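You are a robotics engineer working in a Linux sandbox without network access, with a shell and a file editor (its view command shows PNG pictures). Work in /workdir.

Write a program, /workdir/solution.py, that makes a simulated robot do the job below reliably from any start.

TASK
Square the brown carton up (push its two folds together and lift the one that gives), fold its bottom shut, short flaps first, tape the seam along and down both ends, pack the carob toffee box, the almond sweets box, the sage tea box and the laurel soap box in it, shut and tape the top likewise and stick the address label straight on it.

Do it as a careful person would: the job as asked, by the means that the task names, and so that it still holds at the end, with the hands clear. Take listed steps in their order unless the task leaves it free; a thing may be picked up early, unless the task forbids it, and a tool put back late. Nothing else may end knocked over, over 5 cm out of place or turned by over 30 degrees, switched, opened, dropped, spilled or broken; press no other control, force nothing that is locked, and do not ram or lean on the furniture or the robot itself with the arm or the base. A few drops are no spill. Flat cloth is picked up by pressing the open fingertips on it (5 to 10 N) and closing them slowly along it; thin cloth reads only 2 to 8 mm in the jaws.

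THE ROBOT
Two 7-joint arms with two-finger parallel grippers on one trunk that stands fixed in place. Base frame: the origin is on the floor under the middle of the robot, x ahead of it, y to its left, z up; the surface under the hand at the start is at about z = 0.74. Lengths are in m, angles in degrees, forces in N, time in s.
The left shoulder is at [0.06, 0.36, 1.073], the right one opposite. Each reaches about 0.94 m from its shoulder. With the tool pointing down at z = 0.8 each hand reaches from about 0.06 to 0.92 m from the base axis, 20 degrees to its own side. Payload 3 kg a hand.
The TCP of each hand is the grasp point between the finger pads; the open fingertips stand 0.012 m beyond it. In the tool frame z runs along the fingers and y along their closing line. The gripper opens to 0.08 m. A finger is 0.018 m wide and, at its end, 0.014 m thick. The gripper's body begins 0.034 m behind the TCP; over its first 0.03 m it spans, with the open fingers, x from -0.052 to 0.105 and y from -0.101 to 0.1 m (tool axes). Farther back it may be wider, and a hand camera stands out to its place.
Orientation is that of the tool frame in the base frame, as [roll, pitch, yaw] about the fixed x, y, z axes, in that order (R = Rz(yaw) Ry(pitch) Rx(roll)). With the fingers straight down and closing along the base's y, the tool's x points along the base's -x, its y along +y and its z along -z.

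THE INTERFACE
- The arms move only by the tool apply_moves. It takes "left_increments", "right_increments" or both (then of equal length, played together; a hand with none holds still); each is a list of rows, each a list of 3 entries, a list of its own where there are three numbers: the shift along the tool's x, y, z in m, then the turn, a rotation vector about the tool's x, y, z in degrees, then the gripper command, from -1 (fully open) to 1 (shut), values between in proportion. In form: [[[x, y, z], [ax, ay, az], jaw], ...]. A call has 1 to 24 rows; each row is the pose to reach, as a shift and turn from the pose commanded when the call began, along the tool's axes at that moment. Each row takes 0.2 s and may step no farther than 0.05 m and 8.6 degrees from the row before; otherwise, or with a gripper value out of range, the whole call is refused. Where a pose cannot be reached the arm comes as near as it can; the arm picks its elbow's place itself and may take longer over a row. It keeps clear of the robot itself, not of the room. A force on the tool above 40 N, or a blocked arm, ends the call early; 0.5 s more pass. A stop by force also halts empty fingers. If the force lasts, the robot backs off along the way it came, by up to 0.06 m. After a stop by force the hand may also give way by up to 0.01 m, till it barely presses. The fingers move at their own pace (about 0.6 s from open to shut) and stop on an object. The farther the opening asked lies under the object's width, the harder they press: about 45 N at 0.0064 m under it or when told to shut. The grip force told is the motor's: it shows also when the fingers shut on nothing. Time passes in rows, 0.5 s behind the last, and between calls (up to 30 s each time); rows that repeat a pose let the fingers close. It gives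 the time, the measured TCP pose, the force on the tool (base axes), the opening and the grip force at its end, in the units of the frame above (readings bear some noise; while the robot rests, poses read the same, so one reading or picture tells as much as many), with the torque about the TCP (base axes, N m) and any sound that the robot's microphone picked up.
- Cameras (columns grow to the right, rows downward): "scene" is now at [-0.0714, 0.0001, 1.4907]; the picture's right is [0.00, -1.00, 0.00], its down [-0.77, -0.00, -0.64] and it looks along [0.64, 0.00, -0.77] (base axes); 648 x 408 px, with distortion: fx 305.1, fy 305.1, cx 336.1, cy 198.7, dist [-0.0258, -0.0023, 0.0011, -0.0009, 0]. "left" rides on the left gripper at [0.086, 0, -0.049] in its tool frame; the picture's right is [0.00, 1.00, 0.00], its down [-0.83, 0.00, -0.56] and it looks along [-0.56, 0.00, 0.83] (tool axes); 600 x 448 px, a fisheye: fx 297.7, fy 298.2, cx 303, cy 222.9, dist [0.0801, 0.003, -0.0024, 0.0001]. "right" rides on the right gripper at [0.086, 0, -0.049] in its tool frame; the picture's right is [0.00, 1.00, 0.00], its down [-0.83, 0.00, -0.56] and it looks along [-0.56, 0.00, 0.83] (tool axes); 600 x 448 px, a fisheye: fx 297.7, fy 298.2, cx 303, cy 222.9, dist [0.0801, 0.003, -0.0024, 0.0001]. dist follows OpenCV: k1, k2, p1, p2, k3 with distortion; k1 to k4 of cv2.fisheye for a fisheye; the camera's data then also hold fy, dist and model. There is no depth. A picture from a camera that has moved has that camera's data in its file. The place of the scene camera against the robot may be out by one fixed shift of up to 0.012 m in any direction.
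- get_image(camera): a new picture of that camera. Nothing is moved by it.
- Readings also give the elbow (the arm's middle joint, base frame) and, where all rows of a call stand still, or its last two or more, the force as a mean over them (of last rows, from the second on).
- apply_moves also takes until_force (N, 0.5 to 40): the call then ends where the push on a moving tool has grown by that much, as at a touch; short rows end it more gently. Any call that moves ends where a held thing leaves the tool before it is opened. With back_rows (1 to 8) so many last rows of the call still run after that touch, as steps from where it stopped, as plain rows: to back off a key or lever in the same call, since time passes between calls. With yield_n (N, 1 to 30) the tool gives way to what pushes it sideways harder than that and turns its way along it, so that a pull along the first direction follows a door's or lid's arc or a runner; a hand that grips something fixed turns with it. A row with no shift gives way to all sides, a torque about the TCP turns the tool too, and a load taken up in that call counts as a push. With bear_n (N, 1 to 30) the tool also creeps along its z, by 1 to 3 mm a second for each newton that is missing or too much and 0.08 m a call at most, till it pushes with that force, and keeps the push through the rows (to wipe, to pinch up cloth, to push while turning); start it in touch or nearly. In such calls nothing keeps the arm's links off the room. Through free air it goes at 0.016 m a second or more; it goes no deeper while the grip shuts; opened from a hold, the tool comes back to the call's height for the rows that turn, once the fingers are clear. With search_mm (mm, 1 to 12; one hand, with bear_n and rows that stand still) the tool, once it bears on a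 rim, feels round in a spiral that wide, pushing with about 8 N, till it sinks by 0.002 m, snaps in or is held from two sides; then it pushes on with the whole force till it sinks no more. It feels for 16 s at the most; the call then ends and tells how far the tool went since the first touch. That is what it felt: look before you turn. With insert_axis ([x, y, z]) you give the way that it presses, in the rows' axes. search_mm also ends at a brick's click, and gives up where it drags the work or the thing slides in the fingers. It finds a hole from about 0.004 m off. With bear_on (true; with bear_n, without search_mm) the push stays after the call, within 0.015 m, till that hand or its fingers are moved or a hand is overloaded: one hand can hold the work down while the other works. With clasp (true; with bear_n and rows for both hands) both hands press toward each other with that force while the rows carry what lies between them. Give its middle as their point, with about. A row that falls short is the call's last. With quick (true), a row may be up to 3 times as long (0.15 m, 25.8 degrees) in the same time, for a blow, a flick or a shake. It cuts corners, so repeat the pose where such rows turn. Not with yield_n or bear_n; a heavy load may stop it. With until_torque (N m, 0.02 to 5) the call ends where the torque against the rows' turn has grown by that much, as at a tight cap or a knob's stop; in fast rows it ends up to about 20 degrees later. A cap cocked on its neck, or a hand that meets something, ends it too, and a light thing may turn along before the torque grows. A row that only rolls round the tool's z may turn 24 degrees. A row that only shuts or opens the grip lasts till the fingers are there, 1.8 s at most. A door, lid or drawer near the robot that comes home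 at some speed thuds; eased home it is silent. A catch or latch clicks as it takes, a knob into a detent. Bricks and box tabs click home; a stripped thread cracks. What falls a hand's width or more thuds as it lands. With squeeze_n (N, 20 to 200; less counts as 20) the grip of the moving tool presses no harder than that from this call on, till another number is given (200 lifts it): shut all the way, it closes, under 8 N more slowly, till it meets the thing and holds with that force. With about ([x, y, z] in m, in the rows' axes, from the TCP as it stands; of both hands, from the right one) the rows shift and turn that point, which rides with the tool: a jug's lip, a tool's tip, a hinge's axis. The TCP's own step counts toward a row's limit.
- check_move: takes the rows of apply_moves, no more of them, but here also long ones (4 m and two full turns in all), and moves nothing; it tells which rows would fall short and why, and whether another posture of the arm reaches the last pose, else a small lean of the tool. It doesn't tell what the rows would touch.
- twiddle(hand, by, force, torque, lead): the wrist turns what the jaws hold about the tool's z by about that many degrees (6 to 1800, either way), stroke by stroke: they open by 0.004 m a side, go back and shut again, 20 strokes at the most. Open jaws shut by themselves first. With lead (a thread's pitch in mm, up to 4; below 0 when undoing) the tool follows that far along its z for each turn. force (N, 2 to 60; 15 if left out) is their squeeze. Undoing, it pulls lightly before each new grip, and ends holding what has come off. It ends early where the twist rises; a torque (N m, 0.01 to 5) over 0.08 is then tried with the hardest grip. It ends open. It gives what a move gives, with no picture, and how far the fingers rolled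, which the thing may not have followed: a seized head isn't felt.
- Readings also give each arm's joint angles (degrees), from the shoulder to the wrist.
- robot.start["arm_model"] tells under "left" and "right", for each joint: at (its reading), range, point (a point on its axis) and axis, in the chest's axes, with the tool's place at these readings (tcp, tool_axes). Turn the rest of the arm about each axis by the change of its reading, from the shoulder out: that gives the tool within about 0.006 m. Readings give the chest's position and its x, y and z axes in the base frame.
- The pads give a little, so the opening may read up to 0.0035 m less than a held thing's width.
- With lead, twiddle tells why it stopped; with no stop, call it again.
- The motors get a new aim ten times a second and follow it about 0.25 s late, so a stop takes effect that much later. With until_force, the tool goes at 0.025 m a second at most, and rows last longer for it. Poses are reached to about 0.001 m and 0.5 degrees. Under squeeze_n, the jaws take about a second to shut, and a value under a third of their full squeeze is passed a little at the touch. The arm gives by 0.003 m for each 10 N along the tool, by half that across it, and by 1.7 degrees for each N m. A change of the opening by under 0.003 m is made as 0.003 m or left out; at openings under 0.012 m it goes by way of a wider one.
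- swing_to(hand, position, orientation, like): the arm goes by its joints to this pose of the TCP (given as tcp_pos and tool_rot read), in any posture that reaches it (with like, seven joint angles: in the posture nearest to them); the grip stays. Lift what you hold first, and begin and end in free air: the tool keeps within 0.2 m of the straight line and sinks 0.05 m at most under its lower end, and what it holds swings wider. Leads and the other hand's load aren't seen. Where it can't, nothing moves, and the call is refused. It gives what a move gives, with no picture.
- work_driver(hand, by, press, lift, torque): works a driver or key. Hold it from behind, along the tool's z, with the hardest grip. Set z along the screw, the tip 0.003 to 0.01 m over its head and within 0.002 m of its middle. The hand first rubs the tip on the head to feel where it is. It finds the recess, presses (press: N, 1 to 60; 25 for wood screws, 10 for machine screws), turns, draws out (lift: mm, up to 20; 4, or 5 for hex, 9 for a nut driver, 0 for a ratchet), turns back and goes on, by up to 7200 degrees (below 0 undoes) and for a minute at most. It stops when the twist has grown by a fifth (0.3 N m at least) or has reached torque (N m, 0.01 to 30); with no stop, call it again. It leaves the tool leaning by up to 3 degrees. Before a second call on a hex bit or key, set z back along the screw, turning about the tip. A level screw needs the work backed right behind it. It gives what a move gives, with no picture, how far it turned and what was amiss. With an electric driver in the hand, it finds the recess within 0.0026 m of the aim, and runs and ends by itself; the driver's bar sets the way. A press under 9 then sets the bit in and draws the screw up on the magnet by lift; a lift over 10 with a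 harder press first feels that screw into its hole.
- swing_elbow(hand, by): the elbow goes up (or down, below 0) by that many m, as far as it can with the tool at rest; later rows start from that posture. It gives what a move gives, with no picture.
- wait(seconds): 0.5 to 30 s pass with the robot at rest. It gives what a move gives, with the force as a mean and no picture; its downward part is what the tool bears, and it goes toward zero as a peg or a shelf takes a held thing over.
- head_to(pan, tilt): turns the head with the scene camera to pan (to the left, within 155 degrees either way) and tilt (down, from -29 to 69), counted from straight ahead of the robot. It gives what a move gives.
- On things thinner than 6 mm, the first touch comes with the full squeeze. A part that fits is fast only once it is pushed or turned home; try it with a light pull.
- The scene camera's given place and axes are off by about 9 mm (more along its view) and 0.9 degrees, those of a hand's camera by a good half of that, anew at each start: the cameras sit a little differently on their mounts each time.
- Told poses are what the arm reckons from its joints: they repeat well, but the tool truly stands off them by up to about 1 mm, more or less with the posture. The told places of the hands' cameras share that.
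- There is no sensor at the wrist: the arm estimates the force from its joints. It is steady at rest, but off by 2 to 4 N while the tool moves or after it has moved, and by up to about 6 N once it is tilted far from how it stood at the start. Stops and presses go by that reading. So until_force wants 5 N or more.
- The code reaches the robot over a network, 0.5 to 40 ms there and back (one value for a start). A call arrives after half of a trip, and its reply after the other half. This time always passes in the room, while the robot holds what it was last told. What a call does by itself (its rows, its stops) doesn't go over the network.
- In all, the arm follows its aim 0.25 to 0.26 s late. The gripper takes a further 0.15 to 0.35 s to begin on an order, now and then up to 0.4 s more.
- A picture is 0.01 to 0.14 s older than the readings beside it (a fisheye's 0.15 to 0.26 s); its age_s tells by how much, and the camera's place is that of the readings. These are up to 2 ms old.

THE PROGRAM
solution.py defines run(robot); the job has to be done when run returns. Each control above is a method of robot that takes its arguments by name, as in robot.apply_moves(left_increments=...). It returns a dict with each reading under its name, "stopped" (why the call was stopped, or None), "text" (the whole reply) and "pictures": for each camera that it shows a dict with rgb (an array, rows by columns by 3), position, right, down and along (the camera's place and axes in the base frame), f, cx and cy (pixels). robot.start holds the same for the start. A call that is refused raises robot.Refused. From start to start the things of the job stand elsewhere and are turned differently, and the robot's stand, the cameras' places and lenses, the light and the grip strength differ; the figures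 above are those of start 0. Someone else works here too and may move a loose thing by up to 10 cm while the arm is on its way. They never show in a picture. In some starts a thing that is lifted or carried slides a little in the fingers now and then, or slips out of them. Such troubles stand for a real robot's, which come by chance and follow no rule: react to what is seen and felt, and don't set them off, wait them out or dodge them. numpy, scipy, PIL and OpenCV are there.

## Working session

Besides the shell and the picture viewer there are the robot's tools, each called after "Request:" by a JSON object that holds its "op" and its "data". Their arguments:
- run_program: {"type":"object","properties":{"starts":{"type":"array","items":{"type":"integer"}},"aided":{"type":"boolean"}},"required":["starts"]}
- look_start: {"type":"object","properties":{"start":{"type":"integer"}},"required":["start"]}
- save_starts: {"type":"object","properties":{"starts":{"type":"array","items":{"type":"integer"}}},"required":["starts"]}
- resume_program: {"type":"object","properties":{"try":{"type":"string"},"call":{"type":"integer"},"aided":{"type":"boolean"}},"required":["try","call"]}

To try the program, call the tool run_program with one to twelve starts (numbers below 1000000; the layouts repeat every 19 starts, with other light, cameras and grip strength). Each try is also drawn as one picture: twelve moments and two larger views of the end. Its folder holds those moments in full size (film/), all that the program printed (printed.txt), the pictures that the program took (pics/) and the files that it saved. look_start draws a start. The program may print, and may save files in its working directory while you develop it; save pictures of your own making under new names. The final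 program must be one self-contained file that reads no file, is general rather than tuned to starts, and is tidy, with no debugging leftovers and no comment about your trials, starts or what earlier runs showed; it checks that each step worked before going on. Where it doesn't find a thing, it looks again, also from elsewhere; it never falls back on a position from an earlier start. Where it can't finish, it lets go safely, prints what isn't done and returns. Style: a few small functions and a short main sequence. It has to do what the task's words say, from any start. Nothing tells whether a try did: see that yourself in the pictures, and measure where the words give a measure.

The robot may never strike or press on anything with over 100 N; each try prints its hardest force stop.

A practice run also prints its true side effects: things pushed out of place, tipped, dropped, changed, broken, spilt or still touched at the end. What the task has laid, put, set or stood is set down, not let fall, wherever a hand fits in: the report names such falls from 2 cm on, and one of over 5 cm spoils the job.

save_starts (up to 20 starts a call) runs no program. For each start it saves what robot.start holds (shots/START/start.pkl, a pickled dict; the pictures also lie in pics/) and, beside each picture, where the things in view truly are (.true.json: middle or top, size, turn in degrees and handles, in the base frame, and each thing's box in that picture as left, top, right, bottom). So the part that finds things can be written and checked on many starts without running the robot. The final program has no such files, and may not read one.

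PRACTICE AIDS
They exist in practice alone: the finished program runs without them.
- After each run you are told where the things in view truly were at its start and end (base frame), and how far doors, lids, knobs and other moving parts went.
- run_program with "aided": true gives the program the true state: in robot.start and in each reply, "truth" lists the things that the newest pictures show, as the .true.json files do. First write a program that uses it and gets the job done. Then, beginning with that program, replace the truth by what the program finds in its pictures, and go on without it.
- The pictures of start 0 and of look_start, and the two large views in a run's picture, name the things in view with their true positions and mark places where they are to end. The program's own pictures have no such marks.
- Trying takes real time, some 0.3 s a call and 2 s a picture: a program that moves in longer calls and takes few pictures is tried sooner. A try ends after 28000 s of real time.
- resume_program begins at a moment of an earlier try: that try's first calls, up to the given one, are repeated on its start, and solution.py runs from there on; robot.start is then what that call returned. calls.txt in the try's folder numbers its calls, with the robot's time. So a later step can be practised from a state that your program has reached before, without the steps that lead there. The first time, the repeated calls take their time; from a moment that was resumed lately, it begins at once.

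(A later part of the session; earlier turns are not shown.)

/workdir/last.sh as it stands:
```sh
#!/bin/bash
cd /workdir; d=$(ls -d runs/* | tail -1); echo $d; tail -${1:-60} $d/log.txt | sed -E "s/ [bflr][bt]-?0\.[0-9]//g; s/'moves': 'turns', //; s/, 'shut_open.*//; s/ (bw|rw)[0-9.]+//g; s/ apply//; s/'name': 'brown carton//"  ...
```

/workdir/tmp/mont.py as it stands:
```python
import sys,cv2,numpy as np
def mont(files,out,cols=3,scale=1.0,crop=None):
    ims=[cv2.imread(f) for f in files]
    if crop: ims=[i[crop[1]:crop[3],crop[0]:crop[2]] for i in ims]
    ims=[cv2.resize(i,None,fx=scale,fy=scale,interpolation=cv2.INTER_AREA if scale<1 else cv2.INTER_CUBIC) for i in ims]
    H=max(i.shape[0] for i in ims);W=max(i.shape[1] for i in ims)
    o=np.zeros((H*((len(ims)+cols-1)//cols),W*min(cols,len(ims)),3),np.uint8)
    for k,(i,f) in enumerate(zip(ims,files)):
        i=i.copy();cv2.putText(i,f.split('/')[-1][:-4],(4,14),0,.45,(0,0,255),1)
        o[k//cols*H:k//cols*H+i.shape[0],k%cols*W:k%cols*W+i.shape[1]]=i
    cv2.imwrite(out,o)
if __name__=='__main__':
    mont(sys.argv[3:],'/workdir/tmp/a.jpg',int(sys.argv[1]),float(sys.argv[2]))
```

Request:
{"op": "resume_program", "data": {"try": "042_start4", "call": 129, "aided": true}}

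```text
start 4: the program ran to its end; ended at 295 s after 17 calls; force stops 0; side effects: pp carton back bottom is still touched; pp carton front bottom is still touched; pp gun is still touched; picture: runs/043_start4/film.png
truly, at the start (base frame, m): brown carton middle [0.405, -0.125, 0.742], turned -90.0 degrees; carob toffee box middle [0.296, 0.278, 0.756], turned 166.0 degrees; brown carton inside top [0.365, -0.125, 0.818], turned -90.0 degrees; almond sweets box middle [0.301, 0.123, 0.758], turned -172.0 degrees; sage tea box middle [0.426, 0.055, 0.76], turned -107.0 degrees; laurel soap box middle [0.419, 0.171, 0.755], turned 22.0 degrees; address label middle [0.535, 0.13, 0.815], turned -90.0 degrees; brown carton back top flap middle [0.489, -0.275, 0.751], turned to 0.0 degrees (shut 90.0, open 0.0); brown carton front top flap middle [0.489, -0.125, 0.742], turned to 0.0 degrees (shut 90.0, open 0.0); brown carton back wall middle [0.405, -0.275, 0.751], turned to 178.0 degrees (shut 90.0, open 0.0); brown carton left top flap middle [0.485, -0.1, 0.748], turned to 0.0 degrees (shut 90.0, open 0.0); brown carton left wall middle [0.405, -0.1, 0.748], turned to 2.0 degrees (shut 90.0, open 0.0); leaflet middle [0.809, -0.2, 0.873], turned -90.0 degrees; brown carton back bottom flap middle [0.321, -0.275, 0.751], turned to 0.0 degrees (shut 90.0, open 0.0); label feeder middle [0.561, 0.13, 0.777], turned -90.0 degrees; brown carton front bottom flap middle [0.321, -0.125, 0.742], turned to 0.0 degrees (shut 90.0, open 0.0)
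truly, at the end (base frame, m): brown carton middle [0.37, -0.087, 0.861], turned -130.0 degrees; carob toffee box middle [0.296, 0.278, 0.756], turned 166.0 degrees; brown carton inside top [0.429, -0.136, 0.901], turned -130.0 degrees; almond sweets box middle [0.42, 0.371, 0.758], turned -180.0 degrees; sage tea box middle [0.52, 0.331, 0.76], turned 0.0 degrees; laurel soap box middle [0.62, 0.33, 0.755], turned 0.0 degrees; address label middle [0.535, 0.131, 0.815], turned -90.0 degrees; brown carton left bottom flap middle [0.47, -0.088, 0.903], turned to 90.1 degrees (shut 90.0, open 0.0); red tape gun middle [0.342, -0.233, 1.032], turned 57.0 degrees; brown carton left wall middle [0.495, -0.059, 0.861], turned to 89.9 degrees (shut 90.0, open 0.0); brown carton front bottom flap middle [0.399, -0.111, 0.907], turned to 90.4 degrees (shut 90.0, open 0.0); brown carton back bottom flap middle [0.458, -0.162, 0.907], turned to 90.3 degrees (shut 90.0, open 0.0); brown carton back wall middle [0.487, -0.186, 0.861], turned to 90.1 degrees (shut 90.0, open 0.0); brown carton right bottom flap middle [0.388, -0.185, 0.903], turned to 90.1 degrees (shut 90.0, open 0.0); brown carton left top flap middle [0.495, -0.059, 0.781], turned to -0.0 degrees (shut 90.0, open 0.0); brown carton front top flap middle [0.369, -0.086, 0.778], turned to -1.9 degrees (shut 90.0, open 0.0)
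truly, parts that move: brown carton back top flap turns from 90 (shut) to 0 (open) degrees: 0 at the start, 0 to 0 on the way, 0 at the end; brown carton front top flap turns from 90 (shut) to 0 (open) degrees: 0 at the start, -2.4 to 0.7 on the way, -1.9 at the end; brown carton back wall turns from 90 (shut) to 0 (open) degrees: 178 at the start, 90.1 to 178 on the way, 90.1 at the end; brown carton left top flap turns from 90 (shut) to 0 (open) degrees: 0 at the start, 0 to 0 on the way, -0 at the end; brown carton left wall turns from 90 (shut) to 0 (open) degrees: 2 at the start, 2 to 89.9 on the way, 89.9 at the end; brown carton back bottom flap turns from 90 (shut) to 0 (open) degrees: 0 at the start, 0 to 90.3 on the way, 90.3 at the end; brown carton front bottom flap turns from 90 (shut) to 0 (open) degrees: 0 at the start, 0 to 90.4 on the way, 90.4 at the end; brown carton right bottom flap turns from 90 (shut) to 0 (open) degrees: 89.5 at the start, 89.5 to 90.1 on the way, 90.1 at the end
  ~~~~^^^^^
  File "solution.py", line 587, in main
    go(P(.113+max(0,(43-al))*.0005,-.05,al))
    ~~^^^^^^^^^^^^^^^^^^^^^^^^^^^^^^^^^^^^^^
  File "solution.py", line 578, in go
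    a.go(right=list(w),step=step,swivel=3); F=C[:3,:3].T@a.force('right'); print('   F',F.round(1),'T',(C[:3,:3].T@a.reading['right_torque']).round(2),'roller',((np.linalg.inv(C)@a.at('right')@np.linalg.inv(GRIP))@np.r_[ROLLER,1])[:3])
    ~~~~^^^^^^^^^^^^^^^^^^^^^^^^^^^^^^^^^^
  File "solution.py", line 212, in go
    raise Failed(f"a move was stopped ({stopped})")
<run_path>.Failed: a move was stopped (fell short)
```

```bash
cd /workdir && W=200 ./last.sh 50; python3 tmp/mont.py 2 1 $(ls $(ls -d runs/* | tail -1)/pics/*.png | tail -3)
```

```text
runs/043_start4
#1 265s wait L[0.398 -0.170 0.922] F[0.9 4.1 27.9] w63 R[0.487 -0.067 1.101] F[-1.8 -1.8 11.2] w22 bb90.3 fb90.3 lb90.0 lw89.9 rb90.0
#2 268s L[0.224 -0.060 0.946] F[-0.1 0.4 1.4] w64 R[0.487 -0.068 1.101] F[-3.3 -4.2 12.7] w22 bb90.3 fb90.3 lb90.0 lw89.9 rb90.0 heard: rip
#3 271s R[0.436 -0.128 1.101] F[-0.9 -0.5 16.1] w22 bb90.3 fb90.3 lb90.0 lw89.9 rb90.0 heard: rip, rip
   F [ 1.  -0.4 16.1] T [ 0.45  0.17 -0.04] roller [-0.0024 -0.0005  0.0134]
#4 273s R[0.379 -0.197 1.101] F[-1.4 -1.9 13.2] w22 bb90.3 fb90.3 lb90.0 rb90.0 heard: rip, rip
   F [ 2.4  0.1 13.2] T [ 0.41  0.32 -0.1 ] roller [0.0879 0.0002 0.0134]
#5 276s L[0.409 -0.027 0.986] F[-0.3 0.2 0.8] w64 bb90.3 fb90.3 lb90.0 lw89.9 rb90.0
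#6 pic left bb90.3 fb90.3 lb90.0 lw89.9 rb90.0
#7 278s L[0.471 -0.079 0.922] F[-2.1 0.8 15.1] w64 bb90.3 fb90.3 lb90.0 lw89.9 rb90.0
#8 279s L[0.473 -0.081 0.922] F[-4.4 1.9 35.5] w64 bb90.3 fb90.3 ft-1.9 lb90.0 lw89.9 rb90.0
#9 284s R[0.295 -0.296 1.058] F[-2.3 -0.6 2.9] w22 bb90.3 fb90.3 ft-2.4 lb90.0 lw89.9 rb90.0 heard: rip
#10 286s R[0.286 -0.307 1.048] F[-3.5 -2.4 2.3] w22 bb90.3 fb90.3 ft-2.3 lb90.0 lw89.9 rb90.0
   F [ 4.1 -1.1  2.3] T [ 0.32  0.4  -0.13] roller [ 0.1028 -0.0012  0.0138]
#11 287s R[0.281 -0.312 1.039] F[-4.1 -4.6 10.5] w22 bb90.3 fb90.3 ft-2.3 lb90.0 lw89.9 rb90.0
   F [ 6.2 -0.2 10.5] T [ 0.42  1.34 -0.24] roller [ 0.1065 -0.0015  0.0083]
#12 288s R[0.282 -0.313 1.014] F[-3.4 -4.3 9.0] w26 bb90.3 fb90.3 ft-2.4 lb90.0 lw89.9 rb90.0 heard: rip
   F [5.5 0.2 9. ] T [ 0.16  1.38 -0.17] roller [ 0.1056 -0.0012 -0.015 ]
#13 290s R[0.282 -0.313 0.991] F[-3.2 -4.5 14.2] w28 bb90.3 fb90.3 ft-2.1 lb90.0 lw89.9 rb90.0 heard: rip
   F [ 5.5  0.4 14.2] T [ 0.32  2.72 -0.37] roller [ 0.1003  0.0014 -0.0334]
#14 291s R[0.292 -0.302 1.005] F[-3.6 -5.6 16.5] w29 bb90.3 fb90.3 ft-2.2 lb90.0 lw89.9 rb90.0
   F [ 6.6  0.8 16.5] T [ 0.5   2.73 -0.34] roller [ 0.1004  0.     -0.0344]
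#15 292s R[0.301 -0.290 1.016] F[-4.0 -6.1 19.1] w30 bb90.3 fb90.3 ft-2.0 lb90.0 lw89.9 rb90.0 heard: rip
   F [ 7.2  0.9 19.1] T [ 0.5   2.97 -0.37] roller [ 0.0988  0.0008 -0.0339]
#16 294s R[0.310 -0.281 1.026] F[-3.6 -5.2 21.9] w31 bb90.3 fb90.3 ft-2.1 lb90.0 lw89.9 rb90.0
   F [ 6.3  0.6 21.9] T [ 0.33  3.32 -0.06] roller [ 0.1002  0.0012 -0.0346]
#17 295s R[0.320 -0.269 1.034] F[-4.0 -7.3 26.5] w33 bb90.3 fb90.4 ft-1.9 lb90.1 lw89.9 rb90.1
Traceback (most recent call last):
  File "solution.py", line 551, in run
    main(spy)
    ~~~~^^^^^
  File "solution.py", line 587, in main
    go(P(.113+max(0,(43-al))*.0005,-.05,al))
    ~~^^^^^^^^^^^^^^^^^^^^^^^^^^^^^^^^^^^^^^
  File "solution.py", line 578, in go
    a.go(right=list(w),step=step,swivel=3); F=C[:3,:3].T@a.force('right'); print('   F',F.round(1),'T',(C[:3,:3].T@a.reading['right_torque']).round(2),'roller',((np.linalg.inv(C)@a.at('right')@np.lina
    ~~~~^^^^^^^^^^^^^^^^^^^^^^^^^^^^^^^^^^
  File "solution.py", line 212, in go
    raise Failed(f"a move was stopped ({stopped})")
<run_path>.Failed: a move was stopped (fell short)

END 17
```

View /workdir/tmp/a.jpg

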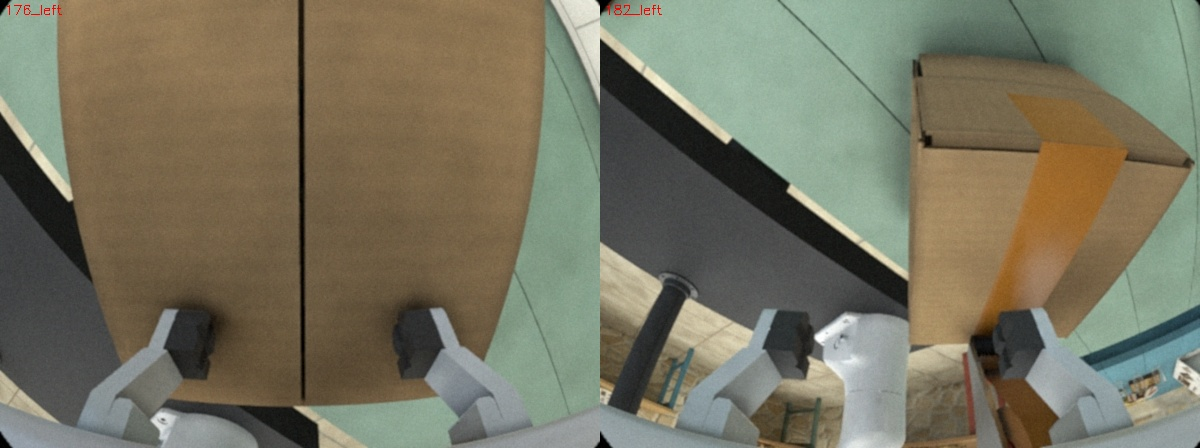

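```bash
cd /workdir && ls exp src runs | head -120
```

```text
exp:
clasp.py
e1.py
e10.py
e11.py
e12.py
e13.py
e14.py
e15.py
e16.py
e17.py
e2.py
e3.py
e4.py
e5.py
e6.py
e7.py
e8.py
e9.py
flap.py
gun.py
head.py
open.py

runs:
002_start2
003_start4
004_start4
005_start4
006_start4
007_start4
008_start4
009_start4
010_start4
011_start4
012_start4
013_start2
014_start2
015_start2
016_start3
017_start3
018_start3
019_start3
020_start3
021_start4
022_start4
023_start4
024_start4
025_start4
026_start4
027_start4
028_start4
029_start4
030_start4
031_start4
032_start4
033_start4
034_start4
035_start4
036_start4
037_start4
038_start4
039_start4
040_start4
041_start4
042_start4
043_start4

src:
camera.py
dev.py
motion.py
reach.py
strokes.py
```

```bash
cd /workdir && cat src/motion.py src/strokes.py
```

```text
import numpy as np
from scipy.spatial.transform import Rotation

HANDS = ("left", "right")
SIDE = {"left": -1, "right": 1}
X, Y, Z = np.eye(3)
TABLE = 0.74
TIP = 0.012


class Failed(Exception):
    """A step of the job did not work."""


def unit(v):
    v = np.asarray(v, float)
    return v / np.linalg.norm(v)


def turn(axis, degrees):
    return Rotation.from_rotvec(unit(axis) * np.radians(degrees)).as_matrix()


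def pose(position, rotation=None):
    T = np.eye(4)
    T[:3, 3] = position
    if rotation is not None:
        T[:3, :3] = rotation
    return T


def aim(fingers, camera):
    """Tool rotation with the fingers along one direction and the camera toward another."""
    z = unit(fingers)
    x = unit(np.asarray(camera, float) - z * np.dot(camera, z))
    return np.column_stack([x, np.cross(z, x), z])


def shifted(T, shift):
    return pose(T[:3, 3] + shift, T[:3, :3])


def turned(T, point, axis, degrees):
    R = turn(axis, degrees)
    return pose(point + R @ (T[:3, 3] - point), R @ T[:3, :3])


def tool_at(point, R, offset=(0, 0, TIP)):
    """Pose that brings a point of the tool (the fingertips, if not given) to a place."""
    return pose(np.asarray(point, float) - R @ np.asarray(offset, float), R)


def gap(A, B):
    """Distance in m and angle in degrees between two poses."""
    angle = Rotation.from_matrix(A[:3, :3].T @ B[:3, :3]).magnitude()
    return np.linalg.norm(A[:3, 3] - B[:3, 3]), np.degrees(angle)


def blend(A, B, share):
    spin = Rotation.from_matrix(A[:3, :3].T @ B[:3, :3]).as_rotvec()
    return pose(A[:3, 3] + share * (B[:3, 3] - A[:3, 3]),
                A[:3, :3] @ Rotation.from_rotvec(spin * share).as_matrix())


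def leg(A, B, count):
    return [blend(A, B, (k + 1) / count) for k in range(count)]


class Arms:
    """Moves the hands through poses given in the base frame."""

    def __init__(self, robot):
        self.robot = robot
        self.reading = robot.wait(seconds=0.5)
        self.aimed = {h: self.at(h) for h in HANDS}
        self.links = {h: Linkage(getattr(robot, "first", robot.start), h) for h in HANDS}
        self.blocks = {}
        self.opening = {h: self.width(h) if self.grip(h) < 5 else 0.0 for h in HANDS}

    def at(self, hand):
        R = Rotation.from_euler("xyz", self.reading[hand + "_tool_rot"], degrees=True)
        return pose(self.reading[hand + "_tcp_pos"], R.as_matrix())

    def width(self, hand):
        return self.reading[hand + "_gripper_width"]

    def grip(self, hand):
        return self.reading[hand + "_gripper_force"]

    def force(self, hand):
        return np.array(self.reading[hand + "_force"])

    def joints(self, hand):
        return np.array(self.reading[hand + "_joint angles"])

    def rest(self, seconds=0.5):
        self.reading = self.robot.wait(seconds=seconds)

    def rows(self, hand, path):
        back = np.linalg.inv(self.aimed[hand])
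        jaw = float(np.clip(1 - self.opening[hand] / 0.04, -1, 1))
        steps = [back @ T for T in path]
        return [[s[:3, 3].tolist(), Rotation.from_matrix(s[:3, :3]).as_rotvec(degrees=True).tolist(), jaw]
                for s in steps]

    def fill(self, ways, step, swivel):
        """Cuts the legs between the given poses into rows."""
        paths = {h: [] for h in ways}
        last = {h: self.aimed[h] for h in ways}
        for k in range(max(len(w) for w in ways.values())):
            goal = {h: w[min(k, len(w) - 1)] for h, w in ways.items()}
            gaps = [gap(last[h], goal[h]) for h in ways]
            count = int(np.ceil(max(1e-3, *(max(d / step, a / swivel) for d, a in gaps))))
            for h in ways:
                paths[h] += [blend(last[h], goal[h], (i + 1) / count) for i in range(count)]
            last = goal
        return paths

    def move(self, step=0.04, swivel=8.0, **given):
        """Moves one or both hands through their poses; gives the reason for a stop, if any."""
        ways = {h: given.pop(h) for h in HANDS if h in given}
        ways = {h: w if isinstance(w, list) else [w] for h, w in ways.items()}
        paths = self.fill(ways, step, swivel)
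        for first in range(0, len(next(iter(paths.values()))), 24):
            parts = {h: p[first:first + 24] for h, p in paths.items()}
            rows = {h + "_increments": self.rows(h, p) for h, p in parts.items()}
            self.reading = self.robot.apply_moves(**rows, **given)
            stopped = self.reading["stopped"]
            for h, part in parts.items():
                off, askew = gap(self.at(h), part[-1])
                if not stopped and "bear_n" not in given and (off > 0.015 or askew > 6):
                    stopped = "fell short"
                self.aimed[h] = self.at(h) if stopped or "bear_n" in given else part[-1]
            if stopped:
                return stopped
        return None

    def jaws(self, squeeze=None, **openings):
        self.opening.update(openings)
        extra = {"squeeze_n": squeeze} if squeeze else {}
        self.move(**{h: [self.aimed[h]] for h in openings}, **extra)

    def swing(self, hand, T, like=None):
        angles = Rotation.from_matrix(T[:3, :3]).as_euler("xyz", degrees=True)
        extra = {} if like is None else {"like": [float(a) for a in like]}
        self.reading = self.robot.swing_to(hand=hand, position=T[:3, 3].tolist(), orientation=angles.tolist(), **extra)
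        self.aimed[hand] = self.at(hand)

    def plan(self, steps, touched=()):
        """Marks a course of steps (each with poses for one or both hands); gives the hands' first postures, in order."""
        blocks = [b for name, b in self.blocks.items() if name not in touched]
        passed = [b for name, b in self.blocks.items() if name in touched]
        found = {}
        for h, link in self.links.items():
            given = [step[h] for step in steps if h in step]
            path = [given[0] if given else self.aimed[h]]
            for step in steps:
                path.append(step.get(h, path[-1]))
            ways, tracks, marks, costs = link.options(self.joints(h), path[1:], blocks, passed, given)
            keep = np.argsort(costs - np.minimum(marks, 0.6))[:12]
            found[h] = dict(keep=keep, first=ways[keep, -4], ways=link.balls(ways[keep]), tracks=link.balls(tracks[keep]),
                            marks=marks[keep] if given else np.ones(1), costs=costs[keep])
        left, right = found["left"], found["right"]
        lw, rw = left["ways"][:, None], right["ways"][None]
        orders = [np.minimum(apart(lw[:, :, 1:], rw[:, :, :1]), apart(lw[:, :, -1:], rw[:, :, 1:])).min(-1),
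                  np.minimum(apart(lw[:, :, :1], rw[:, :, 1:]), apart(lw[:, :, 1:], rw[:, :, -1:])).min(-1)]
        between = (np.minimum(apart(left["tracks"][:, None], right["tracks"][None]).min(-1), np.max(orders, 0) - 0.01) + 0.01) / 0.04
        marks = np.minimum(np.minimum.outer(left["marks"], right["marks"]), between)
        worth = np.minimum(marks, 0.5) + 0.15 * marks - np.add.outer(left["costs"], right["costs"]) - 2 * (marks < 0.05)
        i, j = np.unravel_index(worth.argmax(), worth.shape)
        self.why = (left["marks"][i], right["marks"][j], between[i, j])
        firsts = [(h, found[h]["keep"][k], found[h]["first"][k]) for h, k in zip(HANDS, (i, j))]
        return marks[i, j], firsts if orders[0][i, j] >= orders[1][i, j] else firsts[::-1]

    def ready(self, steps, touched=()):
        """Brings the hands to where a course of steps begins, in postures that can follow all of it."""
        starts = {h: step[h] for step in steps[::-1] for h in step}
        for attempt in range(4):
            mark, firsts = self.plan(steps, touched)
            print("ready", np.round(self.why, 2), [(h[0], q.round() if k > 1 else int(k)) for h, k, q in firsts])
            if mark > 0 and all(self.enter(h, starts[h], kind, q) for h, kind, q in firsts if h in starts):
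                return
            self.withdraw(attempt)
        raise Failed("the arms find no way to their next place")

    def enter(self, hand, T, kind, posture):
        """Takes a hand to a pose: straight (kind 0), overhead (1) or by a swing into a posture."""
        up, over = (self.links[hand].raised(end) for end in (self.aimed[hand], T))
        if kind > 1:
            self.go(**{hand: up}, step=0.045)
            try:
                self.swing(hand, over, posture)
            except self.robot.Refused:
                return False
        self.go(**{hand: [up, over, T] if kind == 1 else T}, step=0.045)
        return True

    def withdraw(self, variant=0):
        """Both hands go up and out to their own sides."""
        ways = {}
        for h in HANDS:
            here = self.aimed[h]
            high = max(here[2, 3], 1.12 + 0.03 * variant)
            side = [0.5 - 0.04 * (variant % 2), -SIDE[h] * (0.32 - 0.05 * variant), high]
            ways[h] = [shifted(here, (high - here[2, 3]) * Z), pose(side, here[:3, :3])]
        self.move(**ways, step=0.045)

    def go(self, step=0.015, **given):
        """A move that has to go through."""
        stopped = self.move(step=step, **given)
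        if stopped:
            raise Failed(f"a move was stopped ({stopped})")

    def play(self, steps, **given):
        """Goes through a course of steps."""
        ways = {h: [self.aimed[h]] for step in steps for h in step}
        for step in steps:
            for h, way in ways.items():
                way.append(step.get(h, way[-1]))
        self.go(**{h: way[1:] for h, way in ways.items()}, **given)

    def picture(self, camera):
        return self.robot.get_image(camera=camera)["pictures"][camera]


LONG, WIDE, HIGH, FLAP = 0.102, 0.077, 0.091, 0.075


def leaning(C, point, out, tilt, edge=(0, 0)):
    """Fingertips at a point of a frame, the wrist leaning toward the camera's side."""
    R = aim(-Z * np.cos(np.radians(tilt)) - out * np.sin(np.radians(tilt)), out)
    return C @ tool_at(point, R, (*edge, TIP))


def on_long_flap(C, hand, angle, inside, radius=0.056):
    """Fingertips on the inner or outer face of the hand's long flap, which stands at an angle from upright."""
    g, a, face = SIDE[hand], np.radians(angle), -0.002 if inside else 0.002
    point = [0, g * (WIDE - radius * np.sin(a) + face * np.cos(a)), radius * np.cos(a) + face * np.sin(a)]
    tilt = np.interp(angle, [-40, 40, 70], [10, 25, 40]) if hand == "right" else 10
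    return leaning(C, point, g * Y, tilt, (0.009 if inside or angle > 90 - tilt else -0.009, 0))


def splaying(C, hand):
    first = on_long_flap(C, hand, 18, True)
    arc = [on_long_flap(C, hand, a, True) for a in (0, -25, -50, -75, -100)]
    return [shifted(first, 0.07 * Z), first] + arc + [shifted(arc[-1], 0.13 * Z)]


def short_folding(C, hand):
    g = SIDE[hand]
    tips = [(-0.02, 0.12, 0), (-0.02, 0.051, 0), (0.01, 0.051, 0), (0.03, 0.044, 0), (0.045, 0.026, 0), (0.055, 0.002, 3),
            (0.055, -0.014, 3), (0.05, 0.1, 3)]
    return [leaning(C, [g * (LONG - u), 0, h], g * X, tilt, (-0.009, 0)) for u, h, tilt in tips]


def short_holding(C):
    return [leaning(C, [0, -0.045, h], -Y, 0) for h in (0.12, 0.05, -0.006)]


def long_folding(C, hand):
    g = SIDE[hand]
    edge = [(WIDE + FLAP * np.sin(a), FLAP * np.cos(a) - 0.019) for a in np.radians([75, 60, 45, 30, 15])]
    rise = [leaning(C, [0, g * n, h], g * Y, 10, (-0.009, 0)) for n, h in edge]
    return [shifted(rise[0], 0.11 * Z)] + rise + [on_long_flap(C, hand, a, False, r) for a, r in ((10, 0.056), (40, 0.055), (70, 0.048), (96, 0.042))]


def seam_holding(C):
    return [leaning(C, [0.06, 0, h], -X, -15, (-0.009, 0)) for h in (0.12, 0.06, 0.02, 0.0)]


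def pinning(C):
    return [leaning(C, [0, -0.062, h], -Y, 25, (0.009, 0)) for h in (0.08, 0.02, 0.0)]


ROLLER = np.array([0.142, -0.049, 0])
GRIP = pose([-0.036, -0.017, 0.004], aim([np.sin(np.radians(6)), 0, -np.cos(np.radians(6))], -X))


def rolling(C, along, height, lean, grip=GRIP):
    """Hand with the gun's roller at a place over the seam, the handle leaning forward."""
    R = turn(Y, lean) @ np.column_stack([-Z, -X, Y])
    return C @ pose([along, 0, height] - R @ ROLLER, R) @ grip


def clasping(C, hand, lean, spare):
    g = SIDE[hand]
    return C @ turned(leaning(np.eye(4), [g * (LONG + 0.002 + spare), 0, 0], g * X, 35, (-0.009, 0)), np.zeros(3), X, lean)


def together(path, C):
    return [dict(zip(HANDS, poses)) for poses in zip(*(path(C, h) for h in HANDS))]


def alone(hand, path):
    return [{hand: T} for T in path]


def long_flaps(C):
    """The right hand brings its long flap over the short ones that the left holds down; then the left its own."""
    first, second = long_folding(C, "right"), long_folding(C, "left")
    clear = {h: shifted(way[-1], 0.11 * Z + 0.05 * SIDE[h] * C[:3, 1]) for h, way in zip(HANDS, (second, first))}
    return (alone("right", first[1:9]) + alone("left", [shifted(short_holding(C)[1], -0.012 * C[:3, 1]), second[0]]) + alone("right", first[9:])
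            + alone("left", second[1:]) + [clear])


def pinching(C, hand, height=0.053):
    g = SIDE[hand]
    return leaning(C, [g * LONG, g * 0.05, height], g * Y, 10)


def both(stroke, C, *given):
    return {h: stroke(C, h, *given) for h in HANDS}


def carrying(C, goal):
    count = int(np.ceil(max(1, gap(C, goal)[1] / 6)))
    return [both(pinching, blend(C, goal, k / count)) for k in range(count + 1)]


def gun_balls(grip=GRIP):
    middles = [(-0.12, -0.017), (0.01, 0.009), (0.064, 0.009), (0.037, 0.036), (0.037, -0.018), (0.095, -0.02), (0.128, -0.036)]
    balls = np.array([[x, y, 0, 0.031] for x, y in middles])
    balls[:, :3] = (balls[:, :3] - grip[:3, 3]) @ grip[:3, :3]
    return np.vstack([HAND_BALLS, balls])
```

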